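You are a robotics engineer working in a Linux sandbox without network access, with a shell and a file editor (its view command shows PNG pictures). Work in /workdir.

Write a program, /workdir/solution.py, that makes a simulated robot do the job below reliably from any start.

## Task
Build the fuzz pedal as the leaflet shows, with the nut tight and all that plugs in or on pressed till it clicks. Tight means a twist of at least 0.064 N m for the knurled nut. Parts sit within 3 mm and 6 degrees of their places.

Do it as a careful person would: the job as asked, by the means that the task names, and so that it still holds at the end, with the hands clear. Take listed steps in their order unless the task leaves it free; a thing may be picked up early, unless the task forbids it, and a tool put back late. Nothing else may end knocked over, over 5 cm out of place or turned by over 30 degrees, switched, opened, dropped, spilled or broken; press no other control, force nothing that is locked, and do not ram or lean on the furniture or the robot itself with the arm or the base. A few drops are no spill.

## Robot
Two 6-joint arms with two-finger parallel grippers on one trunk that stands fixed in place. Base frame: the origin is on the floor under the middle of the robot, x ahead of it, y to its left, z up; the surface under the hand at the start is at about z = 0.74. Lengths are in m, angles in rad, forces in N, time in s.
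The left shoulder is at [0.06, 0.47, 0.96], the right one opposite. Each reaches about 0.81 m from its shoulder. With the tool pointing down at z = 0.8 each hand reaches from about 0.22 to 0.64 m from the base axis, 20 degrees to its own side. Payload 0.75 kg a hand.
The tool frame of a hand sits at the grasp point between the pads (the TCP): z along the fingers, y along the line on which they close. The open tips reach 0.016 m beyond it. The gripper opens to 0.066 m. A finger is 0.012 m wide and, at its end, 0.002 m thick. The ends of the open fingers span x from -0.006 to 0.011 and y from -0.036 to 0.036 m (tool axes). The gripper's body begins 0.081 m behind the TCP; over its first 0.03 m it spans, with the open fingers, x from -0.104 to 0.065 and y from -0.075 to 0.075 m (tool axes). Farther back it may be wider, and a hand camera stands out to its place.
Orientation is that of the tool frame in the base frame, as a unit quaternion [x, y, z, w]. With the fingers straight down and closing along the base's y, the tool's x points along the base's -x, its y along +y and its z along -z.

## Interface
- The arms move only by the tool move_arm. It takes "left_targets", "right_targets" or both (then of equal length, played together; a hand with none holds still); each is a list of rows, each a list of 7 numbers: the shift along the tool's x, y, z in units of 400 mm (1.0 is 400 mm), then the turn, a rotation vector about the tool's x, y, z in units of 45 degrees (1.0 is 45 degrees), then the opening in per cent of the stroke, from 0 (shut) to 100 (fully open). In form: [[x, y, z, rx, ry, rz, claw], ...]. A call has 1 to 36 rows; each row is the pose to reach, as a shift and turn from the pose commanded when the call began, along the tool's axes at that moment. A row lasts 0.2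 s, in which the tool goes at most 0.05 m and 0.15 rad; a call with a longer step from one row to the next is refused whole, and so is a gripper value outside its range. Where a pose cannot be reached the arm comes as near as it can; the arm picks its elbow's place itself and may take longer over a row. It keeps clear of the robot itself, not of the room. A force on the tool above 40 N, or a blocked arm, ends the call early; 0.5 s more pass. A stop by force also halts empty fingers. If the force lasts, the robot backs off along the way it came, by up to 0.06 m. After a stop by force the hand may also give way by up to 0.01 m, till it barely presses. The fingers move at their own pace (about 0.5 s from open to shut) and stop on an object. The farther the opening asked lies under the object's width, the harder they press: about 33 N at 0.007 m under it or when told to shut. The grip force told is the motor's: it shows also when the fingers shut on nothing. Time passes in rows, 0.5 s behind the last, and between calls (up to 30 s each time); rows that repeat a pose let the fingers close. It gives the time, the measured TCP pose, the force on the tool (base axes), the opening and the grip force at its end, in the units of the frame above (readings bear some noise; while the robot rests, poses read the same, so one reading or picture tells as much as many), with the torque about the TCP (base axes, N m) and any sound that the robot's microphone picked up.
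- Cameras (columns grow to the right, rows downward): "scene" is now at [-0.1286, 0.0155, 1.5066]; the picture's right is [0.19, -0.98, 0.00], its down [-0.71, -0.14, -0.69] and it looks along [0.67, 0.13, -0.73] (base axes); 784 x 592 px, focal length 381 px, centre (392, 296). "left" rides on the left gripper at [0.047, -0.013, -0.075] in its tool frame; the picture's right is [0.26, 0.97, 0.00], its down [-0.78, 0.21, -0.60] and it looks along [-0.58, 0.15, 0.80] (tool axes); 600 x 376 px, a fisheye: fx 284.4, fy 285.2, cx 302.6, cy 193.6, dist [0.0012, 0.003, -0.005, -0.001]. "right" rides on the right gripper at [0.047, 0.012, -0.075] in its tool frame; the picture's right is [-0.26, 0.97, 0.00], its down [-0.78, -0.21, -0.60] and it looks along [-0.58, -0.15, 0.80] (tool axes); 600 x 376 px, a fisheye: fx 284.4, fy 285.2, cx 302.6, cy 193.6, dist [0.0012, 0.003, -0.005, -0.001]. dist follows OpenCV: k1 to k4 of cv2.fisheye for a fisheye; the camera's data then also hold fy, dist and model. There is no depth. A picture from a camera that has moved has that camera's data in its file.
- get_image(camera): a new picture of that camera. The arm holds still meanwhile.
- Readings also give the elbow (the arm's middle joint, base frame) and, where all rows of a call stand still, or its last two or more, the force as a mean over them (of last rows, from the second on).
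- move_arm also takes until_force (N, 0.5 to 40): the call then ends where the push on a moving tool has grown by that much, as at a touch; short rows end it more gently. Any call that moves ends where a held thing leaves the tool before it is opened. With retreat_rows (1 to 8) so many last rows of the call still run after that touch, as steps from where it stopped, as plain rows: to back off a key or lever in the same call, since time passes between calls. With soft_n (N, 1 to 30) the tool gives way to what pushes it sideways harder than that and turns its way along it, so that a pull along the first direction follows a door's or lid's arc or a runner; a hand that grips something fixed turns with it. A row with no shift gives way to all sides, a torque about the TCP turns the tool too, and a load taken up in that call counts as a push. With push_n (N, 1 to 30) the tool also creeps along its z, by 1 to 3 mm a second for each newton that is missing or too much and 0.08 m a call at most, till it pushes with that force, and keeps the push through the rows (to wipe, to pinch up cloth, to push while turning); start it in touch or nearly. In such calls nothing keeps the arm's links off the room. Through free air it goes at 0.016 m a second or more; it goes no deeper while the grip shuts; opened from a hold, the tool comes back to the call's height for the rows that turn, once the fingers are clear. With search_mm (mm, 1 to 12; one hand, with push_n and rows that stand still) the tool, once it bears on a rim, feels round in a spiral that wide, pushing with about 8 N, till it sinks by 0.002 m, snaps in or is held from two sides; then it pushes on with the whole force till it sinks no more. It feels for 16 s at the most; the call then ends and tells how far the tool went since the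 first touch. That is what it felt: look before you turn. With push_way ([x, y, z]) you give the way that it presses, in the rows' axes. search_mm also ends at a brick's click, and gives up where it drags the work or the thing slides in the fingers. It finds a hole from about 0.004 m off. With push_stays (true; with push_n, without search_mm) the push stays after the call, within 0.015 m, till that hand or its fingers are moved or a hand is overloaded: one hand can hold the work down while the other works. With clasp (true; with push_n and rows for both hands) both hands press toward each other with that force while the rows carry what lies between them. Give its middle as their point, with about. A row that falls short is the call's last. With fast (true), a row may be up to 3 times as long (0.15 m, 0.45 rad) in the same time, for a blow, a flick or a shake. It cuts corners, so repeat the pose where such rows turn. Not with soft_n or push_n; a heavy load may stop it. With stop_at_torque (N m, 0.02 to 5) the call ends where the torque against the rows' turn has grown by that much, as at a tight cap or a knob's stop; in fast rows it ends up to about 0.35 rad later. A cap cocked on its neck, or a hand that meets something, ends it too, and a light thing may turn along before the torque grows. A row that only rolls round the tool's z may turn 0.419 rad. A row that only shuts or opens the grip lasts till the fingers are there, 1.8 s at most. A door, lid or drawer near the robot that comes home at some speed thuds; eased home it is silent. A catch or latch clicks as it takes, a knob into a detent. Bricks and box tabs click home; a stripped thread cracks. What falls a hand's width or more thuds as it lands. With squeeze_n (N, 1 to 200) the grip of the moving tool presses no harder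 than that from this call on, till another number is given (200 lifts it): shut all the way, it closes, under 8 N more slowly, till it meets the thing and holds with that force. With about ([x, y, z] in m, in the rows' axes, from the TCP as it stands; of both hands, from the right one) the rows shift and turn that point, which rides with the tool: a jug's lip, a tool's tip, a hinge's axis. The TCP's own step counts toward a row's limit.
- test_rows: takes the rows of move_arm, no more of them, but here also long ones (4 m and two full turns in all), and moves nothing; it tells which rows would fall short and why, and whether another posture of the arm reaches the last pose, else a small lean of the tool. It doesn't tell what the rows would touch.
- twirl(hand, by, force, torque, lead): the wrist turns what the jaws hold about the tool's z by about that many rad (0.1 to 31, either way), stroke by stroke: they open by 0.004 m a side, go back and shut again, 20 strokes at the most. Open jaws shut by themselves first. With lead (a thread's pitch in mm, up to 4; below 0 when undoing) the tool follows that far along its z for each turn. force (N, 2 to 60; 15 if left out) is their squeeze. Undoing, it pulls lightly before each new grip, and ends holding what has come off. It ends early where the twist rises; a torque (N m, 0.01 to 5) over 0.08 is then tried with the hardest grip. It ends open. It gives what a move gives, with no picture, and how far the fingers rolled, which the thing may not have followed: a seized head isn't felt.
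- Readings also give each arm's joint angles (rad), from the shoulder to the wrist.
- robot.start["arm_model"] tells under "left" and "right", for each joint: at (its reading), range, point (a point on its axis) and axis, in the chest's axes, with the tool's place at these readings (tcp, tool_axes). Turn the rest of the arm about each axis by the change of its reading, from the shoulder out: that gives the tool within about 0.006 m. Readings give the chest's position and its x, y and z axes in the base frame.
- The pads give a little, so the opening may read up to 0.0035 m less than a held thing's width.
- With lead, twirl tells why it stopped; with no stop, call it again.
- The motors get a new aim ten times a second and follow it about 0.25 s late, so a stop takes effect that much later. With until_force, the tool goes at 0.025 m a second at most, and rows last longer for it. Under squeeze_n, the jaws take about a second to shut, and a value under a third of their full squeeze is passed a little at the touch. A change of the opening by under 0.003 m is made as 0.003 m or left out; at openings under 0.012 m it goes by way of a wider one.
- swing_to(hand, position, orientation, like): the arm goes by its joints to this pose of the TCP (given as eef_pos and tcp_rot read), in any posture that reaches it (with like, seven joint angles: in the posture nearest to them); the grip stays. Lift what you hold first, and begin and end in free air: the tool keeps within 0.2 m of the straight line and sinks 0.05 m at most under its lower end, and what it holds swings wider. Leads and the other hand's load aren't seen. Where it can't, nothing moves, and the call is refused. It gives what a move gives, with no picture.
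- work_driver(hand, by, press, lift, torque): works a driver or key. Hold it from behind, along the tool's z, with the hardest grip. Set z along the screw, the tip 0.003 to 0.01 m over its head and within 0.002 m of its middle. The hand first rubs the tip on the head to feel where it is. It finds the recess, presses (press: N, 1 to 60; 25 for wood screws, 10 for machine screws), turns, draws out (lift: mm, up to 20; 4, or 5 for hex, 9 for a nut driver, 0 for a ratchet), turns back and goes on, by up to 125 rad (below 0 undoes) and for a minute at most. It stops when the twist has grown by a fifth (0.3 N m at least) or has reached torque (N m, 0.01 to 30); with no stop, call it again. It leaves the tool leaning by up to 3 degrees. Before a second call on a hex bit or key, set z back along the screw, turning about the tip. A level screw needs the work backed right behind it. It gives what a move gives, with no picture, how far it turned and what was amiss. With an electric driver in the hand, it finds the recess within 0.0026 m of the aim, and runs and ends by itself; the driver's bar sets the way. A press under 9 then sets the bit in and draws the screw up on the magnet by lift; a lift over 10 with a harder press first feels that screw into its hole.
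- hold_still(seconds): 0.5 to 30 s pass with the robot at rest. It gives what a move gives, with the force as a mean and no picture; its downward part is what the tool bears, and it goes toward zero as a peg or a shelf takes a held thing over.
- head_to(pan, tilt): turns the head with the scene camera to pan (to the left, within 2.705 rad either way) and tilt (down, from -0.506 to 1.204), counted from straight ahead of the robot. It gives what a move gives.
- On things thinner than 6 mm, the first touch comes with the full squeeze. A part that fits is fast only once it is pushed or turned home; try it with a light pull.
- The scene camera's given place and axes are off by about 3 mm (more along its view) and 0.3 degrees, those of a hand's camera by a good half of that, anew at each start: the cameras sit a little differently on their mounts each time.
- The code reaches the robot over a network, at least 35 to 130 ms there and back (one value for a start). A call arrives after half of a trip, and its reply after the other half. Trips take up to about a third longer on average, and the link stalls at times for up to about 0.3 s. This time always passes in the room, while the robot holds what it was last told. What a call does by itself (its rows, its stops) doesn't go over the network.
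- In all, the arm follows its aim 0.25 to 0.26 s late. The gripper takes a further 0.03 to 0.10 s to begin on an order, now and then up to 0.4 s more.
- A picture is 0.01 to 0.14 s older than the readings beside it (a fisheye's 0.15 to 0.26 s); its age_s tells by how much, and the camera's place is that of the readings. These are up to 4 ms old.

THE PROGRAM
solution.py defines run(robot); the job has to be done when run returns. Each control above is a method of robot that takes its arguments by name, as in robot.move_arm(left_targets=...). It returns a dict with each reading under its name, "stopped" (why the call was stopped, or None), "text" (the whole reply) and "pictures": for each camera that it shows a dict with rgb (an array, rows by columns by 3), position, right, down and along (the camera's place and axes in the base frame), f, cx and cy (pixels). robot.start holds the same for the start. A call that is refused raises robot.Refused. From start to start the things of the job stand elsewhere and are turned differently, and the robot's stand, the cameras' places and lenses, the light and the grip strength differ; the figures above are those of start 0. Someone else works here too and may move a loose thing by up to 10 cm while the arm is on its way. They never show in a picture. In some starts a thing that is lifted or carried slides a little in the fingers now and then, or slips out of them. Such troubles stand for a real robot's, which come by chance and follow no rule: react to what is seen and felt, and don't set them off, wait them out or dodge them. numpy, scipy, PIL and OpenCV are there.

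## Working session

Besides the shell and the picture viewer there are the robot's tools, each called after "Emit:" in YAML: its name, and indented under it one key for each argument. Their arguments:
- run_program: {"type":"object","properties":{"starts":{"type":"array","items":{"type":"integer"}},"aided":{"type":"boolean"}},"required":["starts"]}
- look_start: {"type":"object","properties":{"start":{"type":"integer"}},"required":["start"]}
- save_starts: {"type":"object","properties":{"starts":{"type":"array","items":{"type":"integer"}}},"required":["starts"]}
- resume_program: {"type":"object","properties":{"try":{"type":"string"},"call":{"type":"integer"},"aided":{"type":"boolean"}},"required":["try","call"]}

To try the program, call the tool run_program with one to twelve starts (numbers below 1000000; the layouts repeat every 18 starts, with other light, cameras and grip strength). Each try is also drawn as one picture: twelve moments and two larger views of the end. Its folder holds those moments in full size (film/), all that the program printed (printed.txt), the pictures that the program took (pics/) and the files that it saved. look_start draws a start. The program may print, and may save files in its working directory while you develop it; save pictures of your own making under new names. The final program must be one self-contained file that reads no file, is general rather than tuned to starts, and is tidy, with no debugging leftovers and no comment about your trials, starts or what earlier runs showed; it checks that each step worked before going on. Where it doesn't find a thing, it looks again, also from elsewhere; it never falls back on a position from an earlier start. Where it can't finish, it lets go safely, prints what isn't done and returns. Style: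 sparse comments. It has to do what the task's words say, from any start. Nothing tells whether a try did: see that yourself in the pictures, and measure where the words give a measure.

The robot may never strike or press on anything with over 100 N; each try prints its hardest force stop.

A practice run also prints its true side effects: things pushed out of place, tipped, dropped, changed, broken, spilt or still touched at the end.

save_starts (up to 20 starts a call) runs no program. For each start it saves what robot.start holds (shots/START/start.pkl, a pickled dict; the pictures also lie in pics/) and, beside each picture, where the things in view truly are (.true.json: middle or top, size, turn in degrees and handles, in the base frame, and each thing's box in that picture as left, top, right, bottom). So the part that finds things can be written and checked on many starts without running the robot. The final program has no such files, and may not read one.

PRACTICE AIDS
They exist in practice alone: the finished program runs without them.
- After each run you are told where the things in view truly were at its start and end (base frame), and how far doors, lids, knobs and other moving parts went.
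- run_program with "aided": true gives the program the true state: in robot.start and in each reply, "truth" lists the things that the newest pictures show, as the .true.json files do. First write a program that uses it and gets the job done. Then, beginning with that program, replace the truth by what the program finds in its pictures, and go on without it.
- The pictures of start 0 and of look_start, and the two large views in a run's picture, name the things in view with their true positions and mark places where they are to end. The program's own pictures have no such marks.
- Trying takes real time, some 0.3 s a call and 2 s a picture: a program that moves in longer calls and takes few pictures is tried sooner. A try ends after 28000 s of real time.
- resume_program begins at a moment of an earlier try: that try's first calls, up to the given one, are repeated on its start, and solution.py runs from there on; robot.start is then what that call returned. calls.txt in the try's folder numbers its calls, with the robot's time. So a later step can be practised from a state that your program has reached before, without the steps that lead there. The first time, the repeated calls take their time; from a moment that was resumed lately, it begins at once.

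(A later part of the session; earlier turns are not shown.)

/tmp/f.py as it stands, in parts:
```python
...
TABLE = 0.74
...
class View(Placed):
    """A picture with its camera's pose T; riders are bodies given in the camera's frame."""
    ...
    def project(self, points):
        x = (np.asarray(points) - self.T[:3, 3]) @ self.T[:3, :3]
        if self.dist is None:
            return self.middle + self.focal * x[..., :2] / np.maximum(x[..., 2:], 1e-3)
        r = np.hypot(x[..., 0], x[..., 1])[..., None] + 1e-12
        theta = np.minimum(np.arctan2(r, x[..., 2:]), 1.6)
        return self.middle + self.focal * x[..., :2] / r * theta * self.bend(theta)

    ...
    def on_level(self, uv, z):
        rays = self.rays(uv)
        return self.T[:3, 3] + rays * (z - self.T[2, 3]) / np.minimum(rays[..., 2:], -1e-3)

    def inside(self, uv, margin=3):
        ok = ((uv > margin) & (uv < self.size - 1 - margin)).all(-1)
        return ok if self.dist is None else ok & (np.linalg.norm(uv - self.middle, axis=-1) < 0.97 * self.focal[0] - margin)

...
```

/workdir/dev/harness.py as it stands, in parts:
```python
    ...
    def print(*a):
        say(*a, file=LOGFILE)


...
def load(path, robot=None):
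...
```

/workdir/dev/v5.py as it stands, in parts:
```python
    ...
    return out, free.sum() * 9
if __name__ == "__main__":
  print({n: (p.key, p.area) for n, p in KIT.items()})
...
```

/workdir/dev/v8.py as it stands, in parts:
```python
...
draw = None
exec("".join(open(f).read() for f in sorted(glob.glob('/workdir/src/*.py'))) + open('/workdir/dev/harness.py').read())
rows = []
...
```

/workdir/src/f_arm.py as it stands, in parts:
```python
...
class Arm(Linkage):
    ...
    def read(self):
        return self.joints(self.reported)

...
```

View /workdir/pics/m.png

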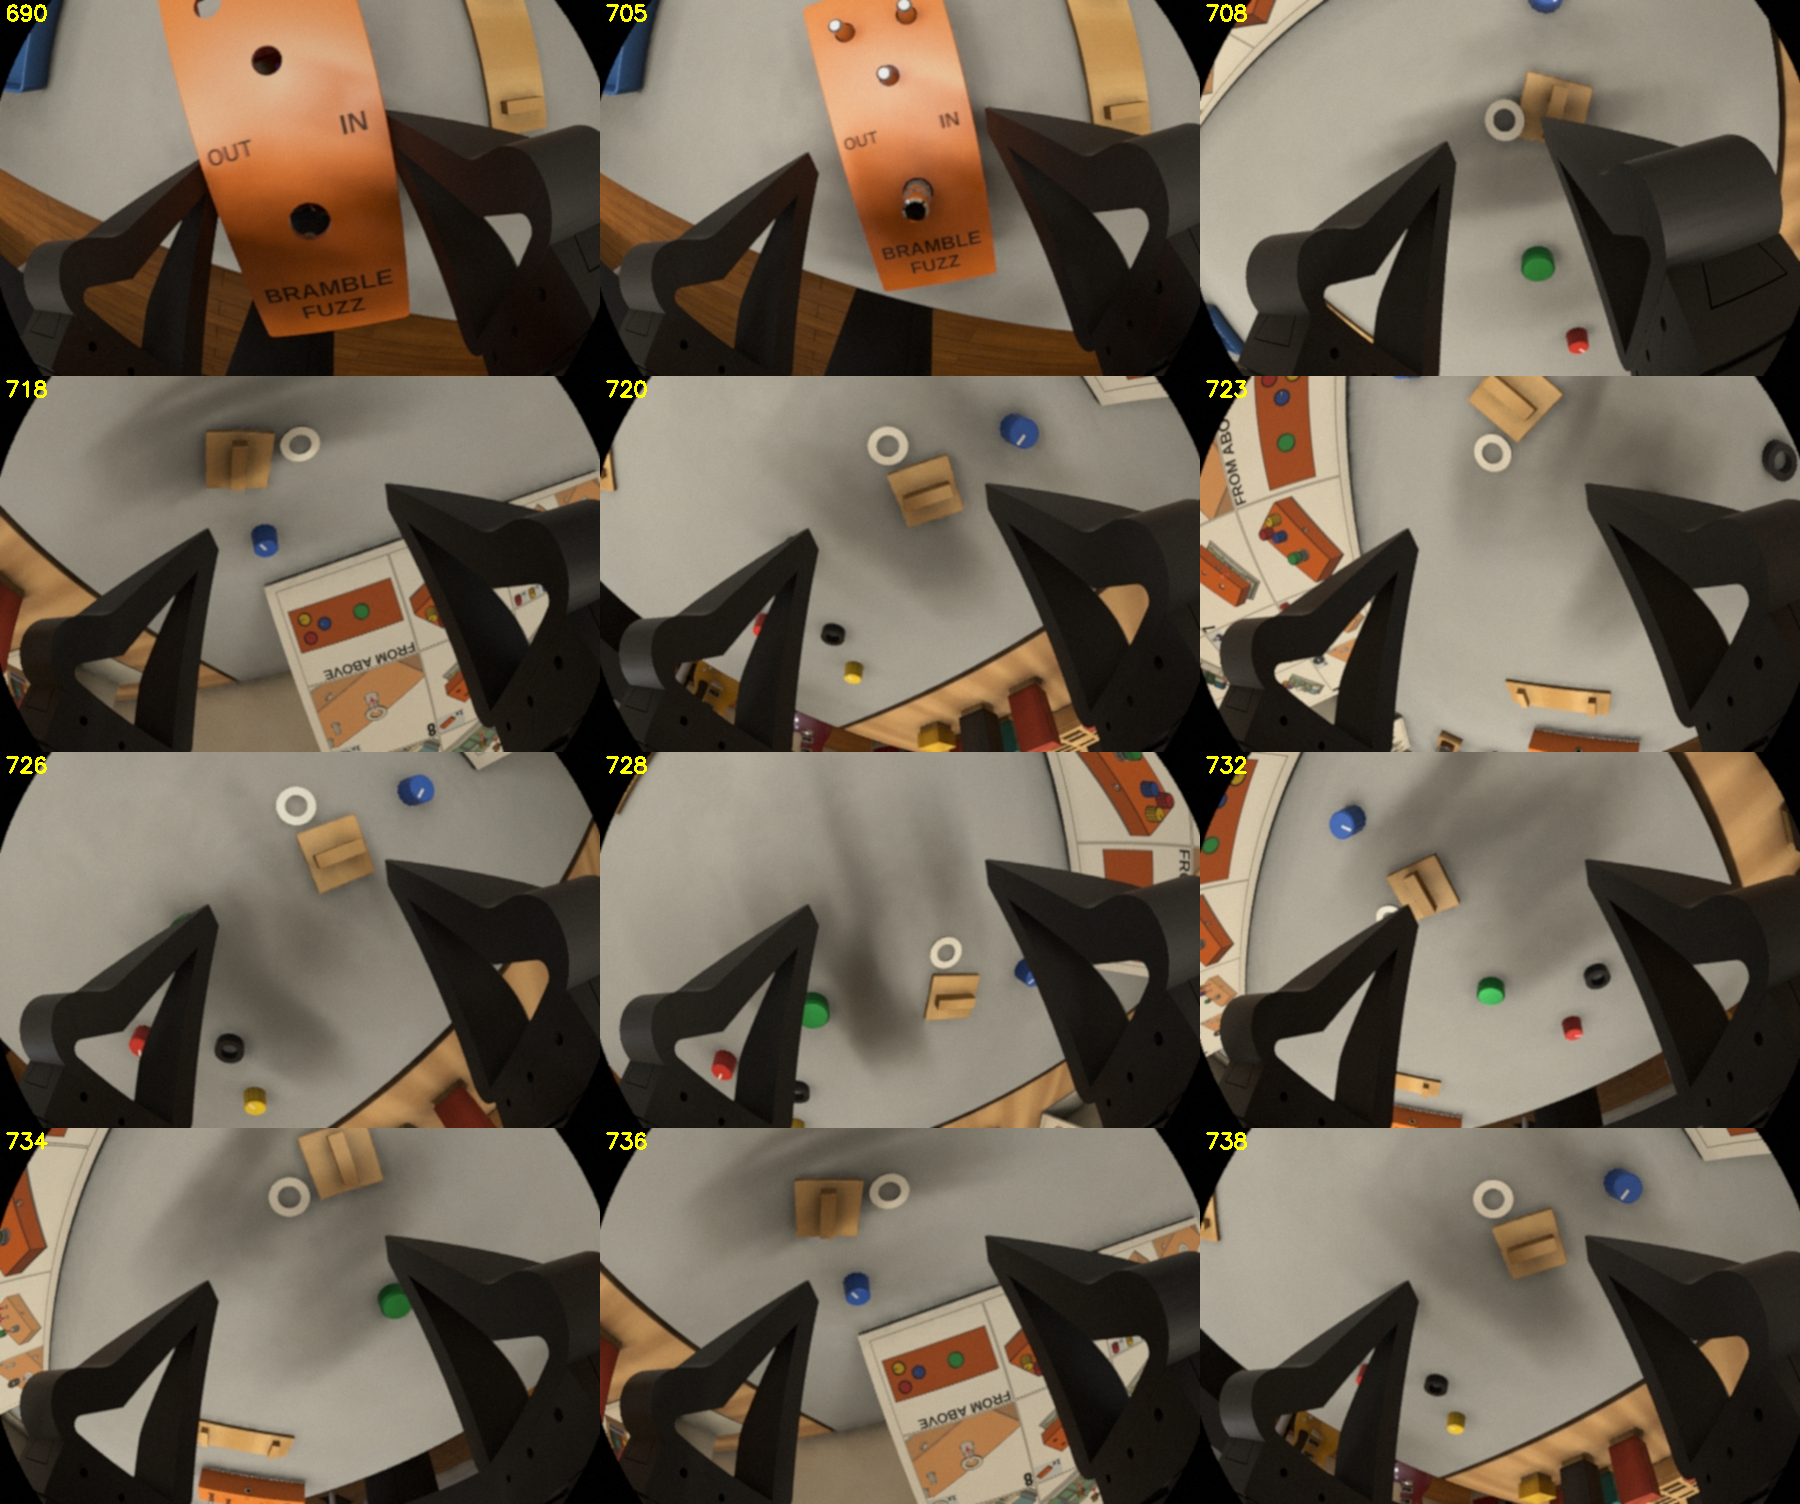

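```bash
cd /workdir; cat src/c_parts.py
```

```text
# ---------------------------------------------------------------- the kit (mm; +y is the pedal's knob end)

SOLID = dict(creases=True, rounding=0.4)
BOARD_Y, BOARD_Z, COVER_Z = 15.5, 14.0, 5.0
SOCKETS = {"red pot": (-13.5, 38.5, 20.8, 20.8), "yellow pot": (13.5, 38.5, 20.8, 20.8),
           "blue pot": (0, 14.5, 20.8, 20.8), "white jack": (-14.5, -9.5, 22.8, 19.8),
           "black jack": (14.5, -9.5, 22.8, 19.8), "switch": (0, -37.5, 21.8, 21.8),
           "transistor 1": (-18.5, -37.5, 14.8, 14.8), "transistor 2": (18.5, -37.5, 14.8, 14.8)}
COVER_HOLES = [(-13.5, 54, 8), (13.5, 54, 8), (0, 30, 8), (0, -22, 12.5)]
UPRIGHT, UPSIDE_DOWN = np.eye(3), rot_x(pi)


class Hold:
    """Where fingers may pinch a part: along one of its axes or any way round (None), tips by depths under centre.

    play is by how many degrees the part may sit askew between them.
    """

    def __init__(self, centre, axis, width, depths, merit=0.0, play=1.0):
        self.centre, self.axis, self.width = np.array(centre) * MM, axis, width * MM
        self.depths, self.merit, self.play = np.array(depths) * MM, merit, play


class Part:
    """A kind of part: its model, its holds, its place on the base, and the ways it can lie on the table.

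    area is that of its key colour in mm2; turns counts its equivalent turns about its axis (0: round);
    it is let go drop mm over its place, and meets what takes it entry mm over that; bears is the push in N
    that can be given through a grip on it.
    """

    def __init__(self, prisms, key, area, holds, place=(0, 0, 0), entry=0.0, yaw=0.0, turns=1, rests=(UPRIGHT,),
                 drop=0.0, clicks=True, bears=26):
        self.model, self.key, self.area, self.holds, self.turns, self.rests = Model(prisms), key, area, holds, turns, rests
        self.place, self.entry, self.drop = pose(np.array(place) * MM, rot_z(yaw)), entry * MM, drop * MM
        self.clicks, self.bears = clicks, bears


def base_prisms():
    posts = [(s * 20, y) for s in (-1, 1) for y in (61.1, 30, -30.2)] + [(0, 6), (0, -22)]
    return ([box(0, 0, 0, 4.7, 60, 146, "plate", trust=0), box(0, 0, 4.7, COVER_Z, 60, 146, "steel", trust=0.4),
             box(0, 0, COVER_Z, 8, 53.8, 140.2, "plate", trust=0.3)] +
            frame(0, -54.8, 8, 12.4, 52.6, 30.5, 1.8, 1.5, "black") +
            [disc(y, -x, 8, BOARD_Z, 7.2, "brass", sides=6, turn=rot_z(pi / 2)) for x, y in posts] +
            [disc(s * 20, 30, BOARD_Z, 19.6, 3.9, "brass", top=3.4, sides=8) for s in (-1, 1)] +
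            [box(25.1, -54.8 + s * 6.4, 8, 20, 0.8, 5.8, "brass", trust=0.5) for s in (-1, 1)])


def board_prisms():
    colours = {"switch": "purple", "transistor": "gold"}
    prisms = [box(0, 0, 0, 2, 52, 105, "board")]
    for name, (x, y, wx, wy) in SOCKETS.items():
        prisms += frame(x, y, 2, 5.8, wx, wy, 2.25, 1.5, colours.get(name.split()[0], name.split()[0]))
    return prisms + [disc(s * 20, 14.5, 2, 2.05, 4.8, "hole", sides=10, trust=0.5) for s in (-1, 1)]


def cover_prisms():
    return [box(0, 0, 0, 30, 60, 146, "orange", **SOLID)] + [disc(x, y, 30, 30.05, w, "hole") for x, y, w in COVER_HOLES]


def make_kit():
    def socket(name, z=BOARD_Z + 2):
        return SOCKETS[name][0], SOCKETS[name][1] + BOARD_Y, z

    def ring(z0, z1, width, colour, **kw):
        return [disc(0, 0, z0, z1, width, colour, **kw)] + [disc(0, 0, z, z + 0.02, 12.5, "gap") for z in (z1, z0 - 0.02)]

    def square(z, width, depths, **kw):
        return [Hold((0, 0, z), axis, width, depths, **kw) for axis in (0, 1)]

    def lengthwise(length, depth):
        return [Hold((0, 0, length / 2), 2, length, [depth, depth - 2.5], -1)]

    on_side, on_face = rot_y(pi / 2), (rot_x(pi / 2), rot_x(-pi / 2))
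    kit = {
        "base": Part(base_prisms(), "brass", 40,
                     [Hold((0, -3, 3.5), 0, 60, [2.5]), Hold((0, -8, 11), 1, 35.8, [2], -0.3)]),
        "battery": Part([box(-4.85, 0, 0, 17, 35.3, 26, "teal", **SOLID), box(17.65, 0, 0, 17, 9.7, 26, "cream", **SOLID),
                         box(17.5, 0, -0.05, 0.1, 9.6, 25.6, "teal", trust=0)] +
                        [box(24, s * 6.4, 5.5, 11.5, 3, 6, "steel", trust=0) for s in (-1, 1)], "teal", 900,
                        [Hold((0, 0, 11), 1, 26, [5.5, 3]), Hold((1.5, 0, 8.5), 0, 48, [3], -1)],
                        (-1.5, -54.8, 8), 4.4, rests=(UPRIGHT, *on_face, UPSIDE_DOWN)),
        "board": Part(board_prisms(), "board", 3000,
                      [Hold((0, y, 1), 0, 52, [3.5], -abs(y) / 30) for y in (0, 14, -9)] + [Hold((0, -7, 3), 0, 52, [2], -1.5)],
                      (0, BOARD_Y, BOARD_Z), 6),
        "switch": Part([box(0, 0, 0, 15, 17, 17, "purple", **SOLID), disc(0, 0, 15, 28.5, 11.6, "steel", trust=0.3),
                        disc(0, 0, 28.5, 34.5, 7, "steel", trust=0, sides=8), disc(0, 0, 34.5, 41, 9.4, "steel", trust=0.3)],
                       "purple", 380, square(8.5, 17, [5.5, 3.5, 1.5]) + lengthwise(41, 4), socket("switch"), 3.8, turns=4,
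                       rests=(rot_y(98 * DEG), UPRIGHT)),
        "cover": Part(cover_prisms(), "orange", 9000,
                      [Hold((0, y, 22), 0, 60, [8], -abs(y) / 40) for y in (0, -20, 20)] +
                      [Hold((0, 0, 15), 0, 60, [5], -0.6), Hold((0, 0, 15), 2, 30, [-18], -1)],
                      (0, 0, COVER_Z), 26, rests=(UPRIGHT, on_side), clicks=False),
        "washer": Part(ring(0, 1.6, 22, "white"), "white", 240,
                       [Hold((0, 0, 0.8), None, 22, [depth], merit) for depth, merit in ((4, 0), (0.3, -3))],
                       socket("switch", COVER_Z + 30), 18, turns=0, drop=4.5, clicks=False),
        "nut": Part(ring(0, 8, 20.6, "black"), "black", 280, [Hold((0, 0, 4.5), None, 20.6, [3])],
                    socket("switch", COVER_Z + 33), 9.5, turns=0, rests=(UPRIGHT, on_side), drop=9.5, clicks=False),
        "cap": Part([disc(0, 0, 0, 10.6, 21, "green"), disc(0, 0, 10.6, 12.1, 21, "green", top=18.8, creases=True)],
                    "green", 380, [Hold((0, 0, 7), None, 21, [4])], socket("switch", 51), 6, turns=0, rests=(UPRIGHT, on_side), bears=8)}
    for name in ("transistor 1", "transistor 2"):
        kit[name] = Part([box(0, 0, 0, 5.6, 10, 10, "gold", **SOLID), disc(0, 0, 5.6, 14, 8.8, "brass", sides=16, rounding=0.6)],
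                         "gold", 150, square(5.5, 10, [4, 3]) + square(9.2, 8.8, [2], merit=-1.5, play=6) + lengthwise(14, 3),
                         socket(name), 3.8, turns=4, rests=(rot_y(93 * DEG), UPRIGHT, UPSIDE_DOWN))
    for colour, yaw in (("white", pi), ("black", 0)):
        kit[f"{colour} jack"] = Part(
            [box(0, 0, 0, 15, 18, 15, colour, **SOLID), disc(-7.5, 0, 9, 12.2, 7.6, "steel", turn=on_side, sides=10, trust=0.3),
             disc(-7.5, 0, 12.2, 12.25, 7, "hole", turn=on_side, sides=10, trust=0.3)],
            colour, 320, [Hold((0, 0, 8), 1, 15, [5, 3, 1]), Hold((1.6, 0, 8), 0, 21.2, [5], -1)], socket(f"{colour} jack"), 3.8, yaw,
            rests=(UPRIGHT, rot_y(-pi / 2)))
    for colour in ("blue", "yellow", "red"):
        kit[f"{colour} pot"] = Part(
            [box(0, 0, 0, 14, 16, 16, colour, **SOLID), disc(0, 0, 14, 20, 7.2, "steel", sides=12, trust=0.3),
             disc(0, 0, 20, 34, 6.2, "steel", sides=12, trust=0.3)],
            colour, 340, square(8, 16, [5, 3, 1]) + lengthwise(34, 5), socket(f"{colour} pot"), 3.8, turns=4,
            rests=(on_side, UPRIGHT))
        kit[f"{colour} knob"] = Part(
            [disc(0, 0, 0, 15.2, 18.6, colour, top=16.9), disc(0, 0, 15.2, 16, 16.9, colour, top=15.4)],
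            colour, 340, [Hold((0, 0, 9), None, 18.2, [7, 5, 3])], socket(f"{colour} pot", 37), 13,
            rests=(UPRIGHT, rot_y(93 * DEG)), bears=20)
    return kit


KIT = make_kit()
ORDER = ["battery", "board", "transistor 1", "transistor 2", "black jack", "white jack", "blue pot", "yellow pot", "red pot",
         "switch", "cover", "washer", "nut", "cap", "blue knob", "yellow knob", "red knob"]
STANDS = {"washer": Model([box(0, 0, -13, -10, 36, 36, "wood", trust=0.5), box(0, 0, -10, 0, 8, 28, "wood", creases=True)]),
          "board": Model([box(0, 0, -13, -10, 48, 113, "wood", trust=0.3)] +
                         [box(0, s * 38, -10, 0, 30, 8, "wood", trust=0.3, creases=True) for s in (-1, 1)])}
ON_STAND = {name: Part(KIT[name].model.prisms + stand.prisms, KIT[name].key, KIT[name].area, [], turns=KIT[name].turns or 2)
            for name, stand in STANDS.items()}


class Mark:
    """What tells apart poses that share an outline: points of the part, and how they stand out in View.look.

    The poses are count turns about its axis, also turned over if a height is given; the points may lie depth inside it.
    """

    def __init__(self, points, measure, count, height=None, depth=1.5):
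        self.points, self.measure, self.depth = np.array(points) * MM, measure, depth * MM
        sides = [pose()] + ([pose([0, 0, height * MM], UPSIDE_DOWN)] if height else [])
        self.poses = [side @ pose(R=rot_z(2 * pi * k / count)) for side in sides for k in range(count)]


def pale(look):
    return -np.hypot(look[:, 0], look[:, 1])


def dappled(look):
    return np.linalg.norm(np.diff(look[:, :3], axis=0), axis=1)


def contrast_over(least):
    return lambda look: np.abs(np.diff(look[:, 2])) - least


MARKS = {"knob": Mark(grid([0], np.linspace(2.5, 6.5, 9), [16]), pale, 120),
         "jack": Mark(grid([12], np.linspace(-5, 5, 15), [11]), contrast_over(0.055), 2),
         "washer": Mark(np.vstack([grid([-4, 4], np.linspace(-13, 13, 14), [-2, -5, -8]), grid([-3, 0, 3], [-14, 14], [-2, -5, -8])]),
                        lambda look: -look[:, 2], 4)}
ALIKE = {"jack": (0, 90, 180, 270), "nut": (0, 180), "washer": (0, 180)}
SPOKES = [rot_z(k * pi / 4)[:, 0] * r for k in range(8) for r in (1, 7)]
UNDERSIDES = {"knob": Mark(SPOKES, contrast_over(0.5), 1, 16),
              "cap": Mark([rot_z(k * pi / 8)[:, 0] * r for k in range(16) for r in (4, 5)], lambda look: look[:, 3] - 0.07, 1, 12.1),
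              "cover": Mark([[x, y, 29] + spoke * w / 8.5 for x, y, w in COVER_HOLES for spoke in SPOKES] +
                            [[x, 6, 18.5] + spoke[::-1] for x in (-30, 30) for spoke in SPOKES * 3],
                            dappled, 2, 30, np.repeat([60, 1.5], [4 * len(SPOKES), 6 * len(SPOKES)]))}


def finger_model(s):
    def section(x0, x1, y0, y1, z):
        return np.array([[x0, s * y0, z], [x1, s * y0, z], [x1, s * y1, z], [x0, s * y1, z]])

    a = np.arange(12) * pi / 6
    knuckle = np.c_[19.5 + 10 * np.cos(a), 0 * a, -53 + 10 * np.sin(a)]
    return Model([Prism(section(-1.7, 8.2, -0.1, 1.45, 16.6), section(-23, 20.2, 5.8, 28, -43.5), "finger"),
                  Prism(knuckle + [0, s * 6, 0], knuckle + [0, s * 25, 0], "finger", trust=0),
                  box(3, s * 17, -90, -43, 46, 22, "finger", trust=0)])


FINGERS = {s: finger_model(s) for s in (-1, 1)}
FINGERTIP = np.array([3.25, 0, 16.6]) * MM


def fingers(gap):
    return [Body(f"finger {s}", model, pose([0, s * gap / 2, 0])) for s, model in FINGERS.items()]
```

```bash
cd /workdir; cat > dev/w1.py <<'EOF'
import glob, sys, re, json, os
draw = None
exec("".join(open(f).read() for f in sorted(glob.glob('/workdir/src/*.py'))) + open('/workdir/dev/harness.py').read())
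d = 'runs/087_start259/pics/'
def view_of(f):
    p = json.load(open(f.replace('.png', '.json'))); p['rgb'] = np.ascontiguousarray(cv2.imread(f)[:, :, ::-1]); return View(p)
if __name__ == '__main__':
  for n, w, s in (('708', (304, 120), (357, 102)), ('718', (300, 68), (240, 88)), ('720', (288, 70), (327, 117)), ('734', (289, 69), (344, 33))):
    v = view_of(d + n + '_right.png')
    print(n, 'washer on table', v.on_level(np.array(w), TABLE + 0.0016) * 1e3, 'if on stand', v.on_level(np.array(w), TABLE + 0.0146) * 1e3, 'stand', v.on_level(np.array(s), TABLE + 0.013) * 1e3)
  tiles = []
  for f in sorted(glob.glob(d + '*.png'), key=lambda p: int(os.path.basename(p).split('_')[0])):
    if 'scene' in f: continue
    v = view_of(f); P = np.array([0.602, -0.27, 0.754]); uv = v.project(P)
    if v.inside(uv, 12) and np.linalg.norm(P - v.T[:3, 3]) < 0.45 and int(os.path.basename(f).split('_')[0]) <= 718:
        im = cv2.copyMakeBorder(v.raw[:, :, ::-1], 60, 60, 60, 60, 0)[int(uv[1]):int(uv[1]) + 120, int(uv[0]):int(uv[0]) + 120]
        im = cv2.resize(im, None, fx=1.6, fy=1.6); cv2.putText(im, os.path.basename(f)[:-4], (2, 14), 0, 0.5, (0, 255, 255)); cv2.circle(im, (96, 96), 2, (255, 0, 255), -1)
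        tiles.append(im)
  tiles += [tiles[0] * 0] * (-len(tiles) % 8)
  cv2.imwrite('pics/m.png', np.vstack([np.hstack(tiles[i:i + 8]) for i in range(0, len(tiles), 8)]))
EOF
python3 dev/w1.py
```

```text
708 washer on table [ 606.72 -266.52  741.6 ] if on stand [ 608.37 -268.02  754.6 ] stand [ 610.54 -295.64  753.  ]
718 washer on table [ 606.27 -266.17  741.6 ] if on stand [ 598.9  -267.06  754.6 ] stand [ 598.73 -299.18  753.  ]
720 washer on table [ 605.61 -261.73  741.6 ] if on stand [ 608.1 -260.6  754.6] stand [ 603.53 -293.79  753.  ]
734 washer on table [ 607.26 -262.4   741.6 ] if on stand [ 608.85 -265.04  754.6 ] stand [ 602.8  -296.97  753.  ]
```

View /workdir/pics/m.png

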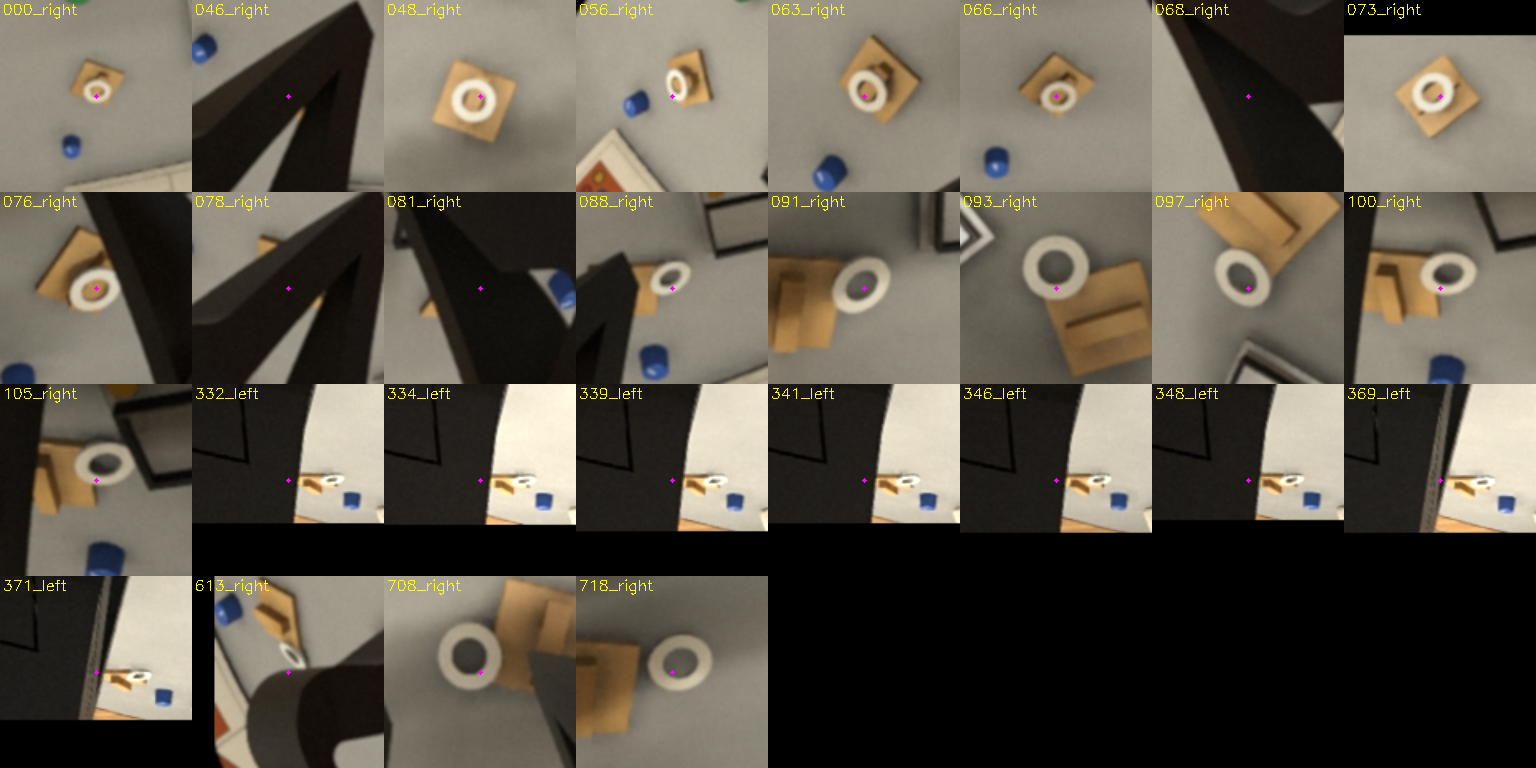

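```bash
cd /workdir && cmp solution.py dev/final_v3.py && echo same && ls src && grep -n "STANDS\|stand" src/*.py | head -80
```

```text
same
a_geom.py
b_model.py
c_parts.py
d_vision.py
e_fit.py
f_arm.py
g_find.py
h_plan.py
i_moves.py
j_job.py
src/c_parts.py:129:STANDS = {"washer": Model([box(0, 0, -13, -10, 36, 36, "wood", trust=0.5), box(0, 0, -10, 0, 8, 28, "wood", creases=True)]),
src/c_parts.py:132:ON_STAND = {name: Part(KIT[name].model.prisms + stand.prisms, KIT[name].key, KIT[name].area, [], turns=KIT[name].turns or 2)
src/c_parts.py:133:            for name, stand in STANDS.items()}
src/c_parts.py:137:    """What tells apart poses that share an outline: points of the part, and how they stand out in View.look.
src/g_find.py:120:    """Turns a body that stands till its mark, if it has one, lies where the views show it; gives by what margin."""
src/g_find.py:295:    if name in STANDS and not dropped:
src/g_find.py:296:        ways.append((ON_STAND[name], [other for other in scene if other.name != f"{name} stand"]))
src/h_plan.py:15:    """What stands on the table, and the room that it leaves."""
src/h_plan.py:22:        """Notes a part that these views show, and its stand if it lies on one."""
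src/h_plan.py:25:        if name in STANDS and len(body.model.prisms) > len(KIT[name].model.prisms):
src/h_plan.py:26:            self.bodies[f"{name} stand"], body.model = Body(f"{name} stand", STANDS[name], body.T), KIT[name].model
src/i_moves.py:113:        if body.T[2, 2] < 0.8 or body.name not in STANDS and (body.T[2, 2] < 0.95 or body.perched):
src/i_moves.py:118:        steepest, sink = (50 * DEG, 0) if body.name in STANDS else (15 * DEG, 2 * MM)
src/i_moves.py:179:                if other.name in KIT and other.name not in ("base", *STANDS)}
src/i_moves.py:196:        thin = [bodies[name] for name in STANDS if name in bodies]
src/j_job.py:230:            if body.name in STANDS:
```

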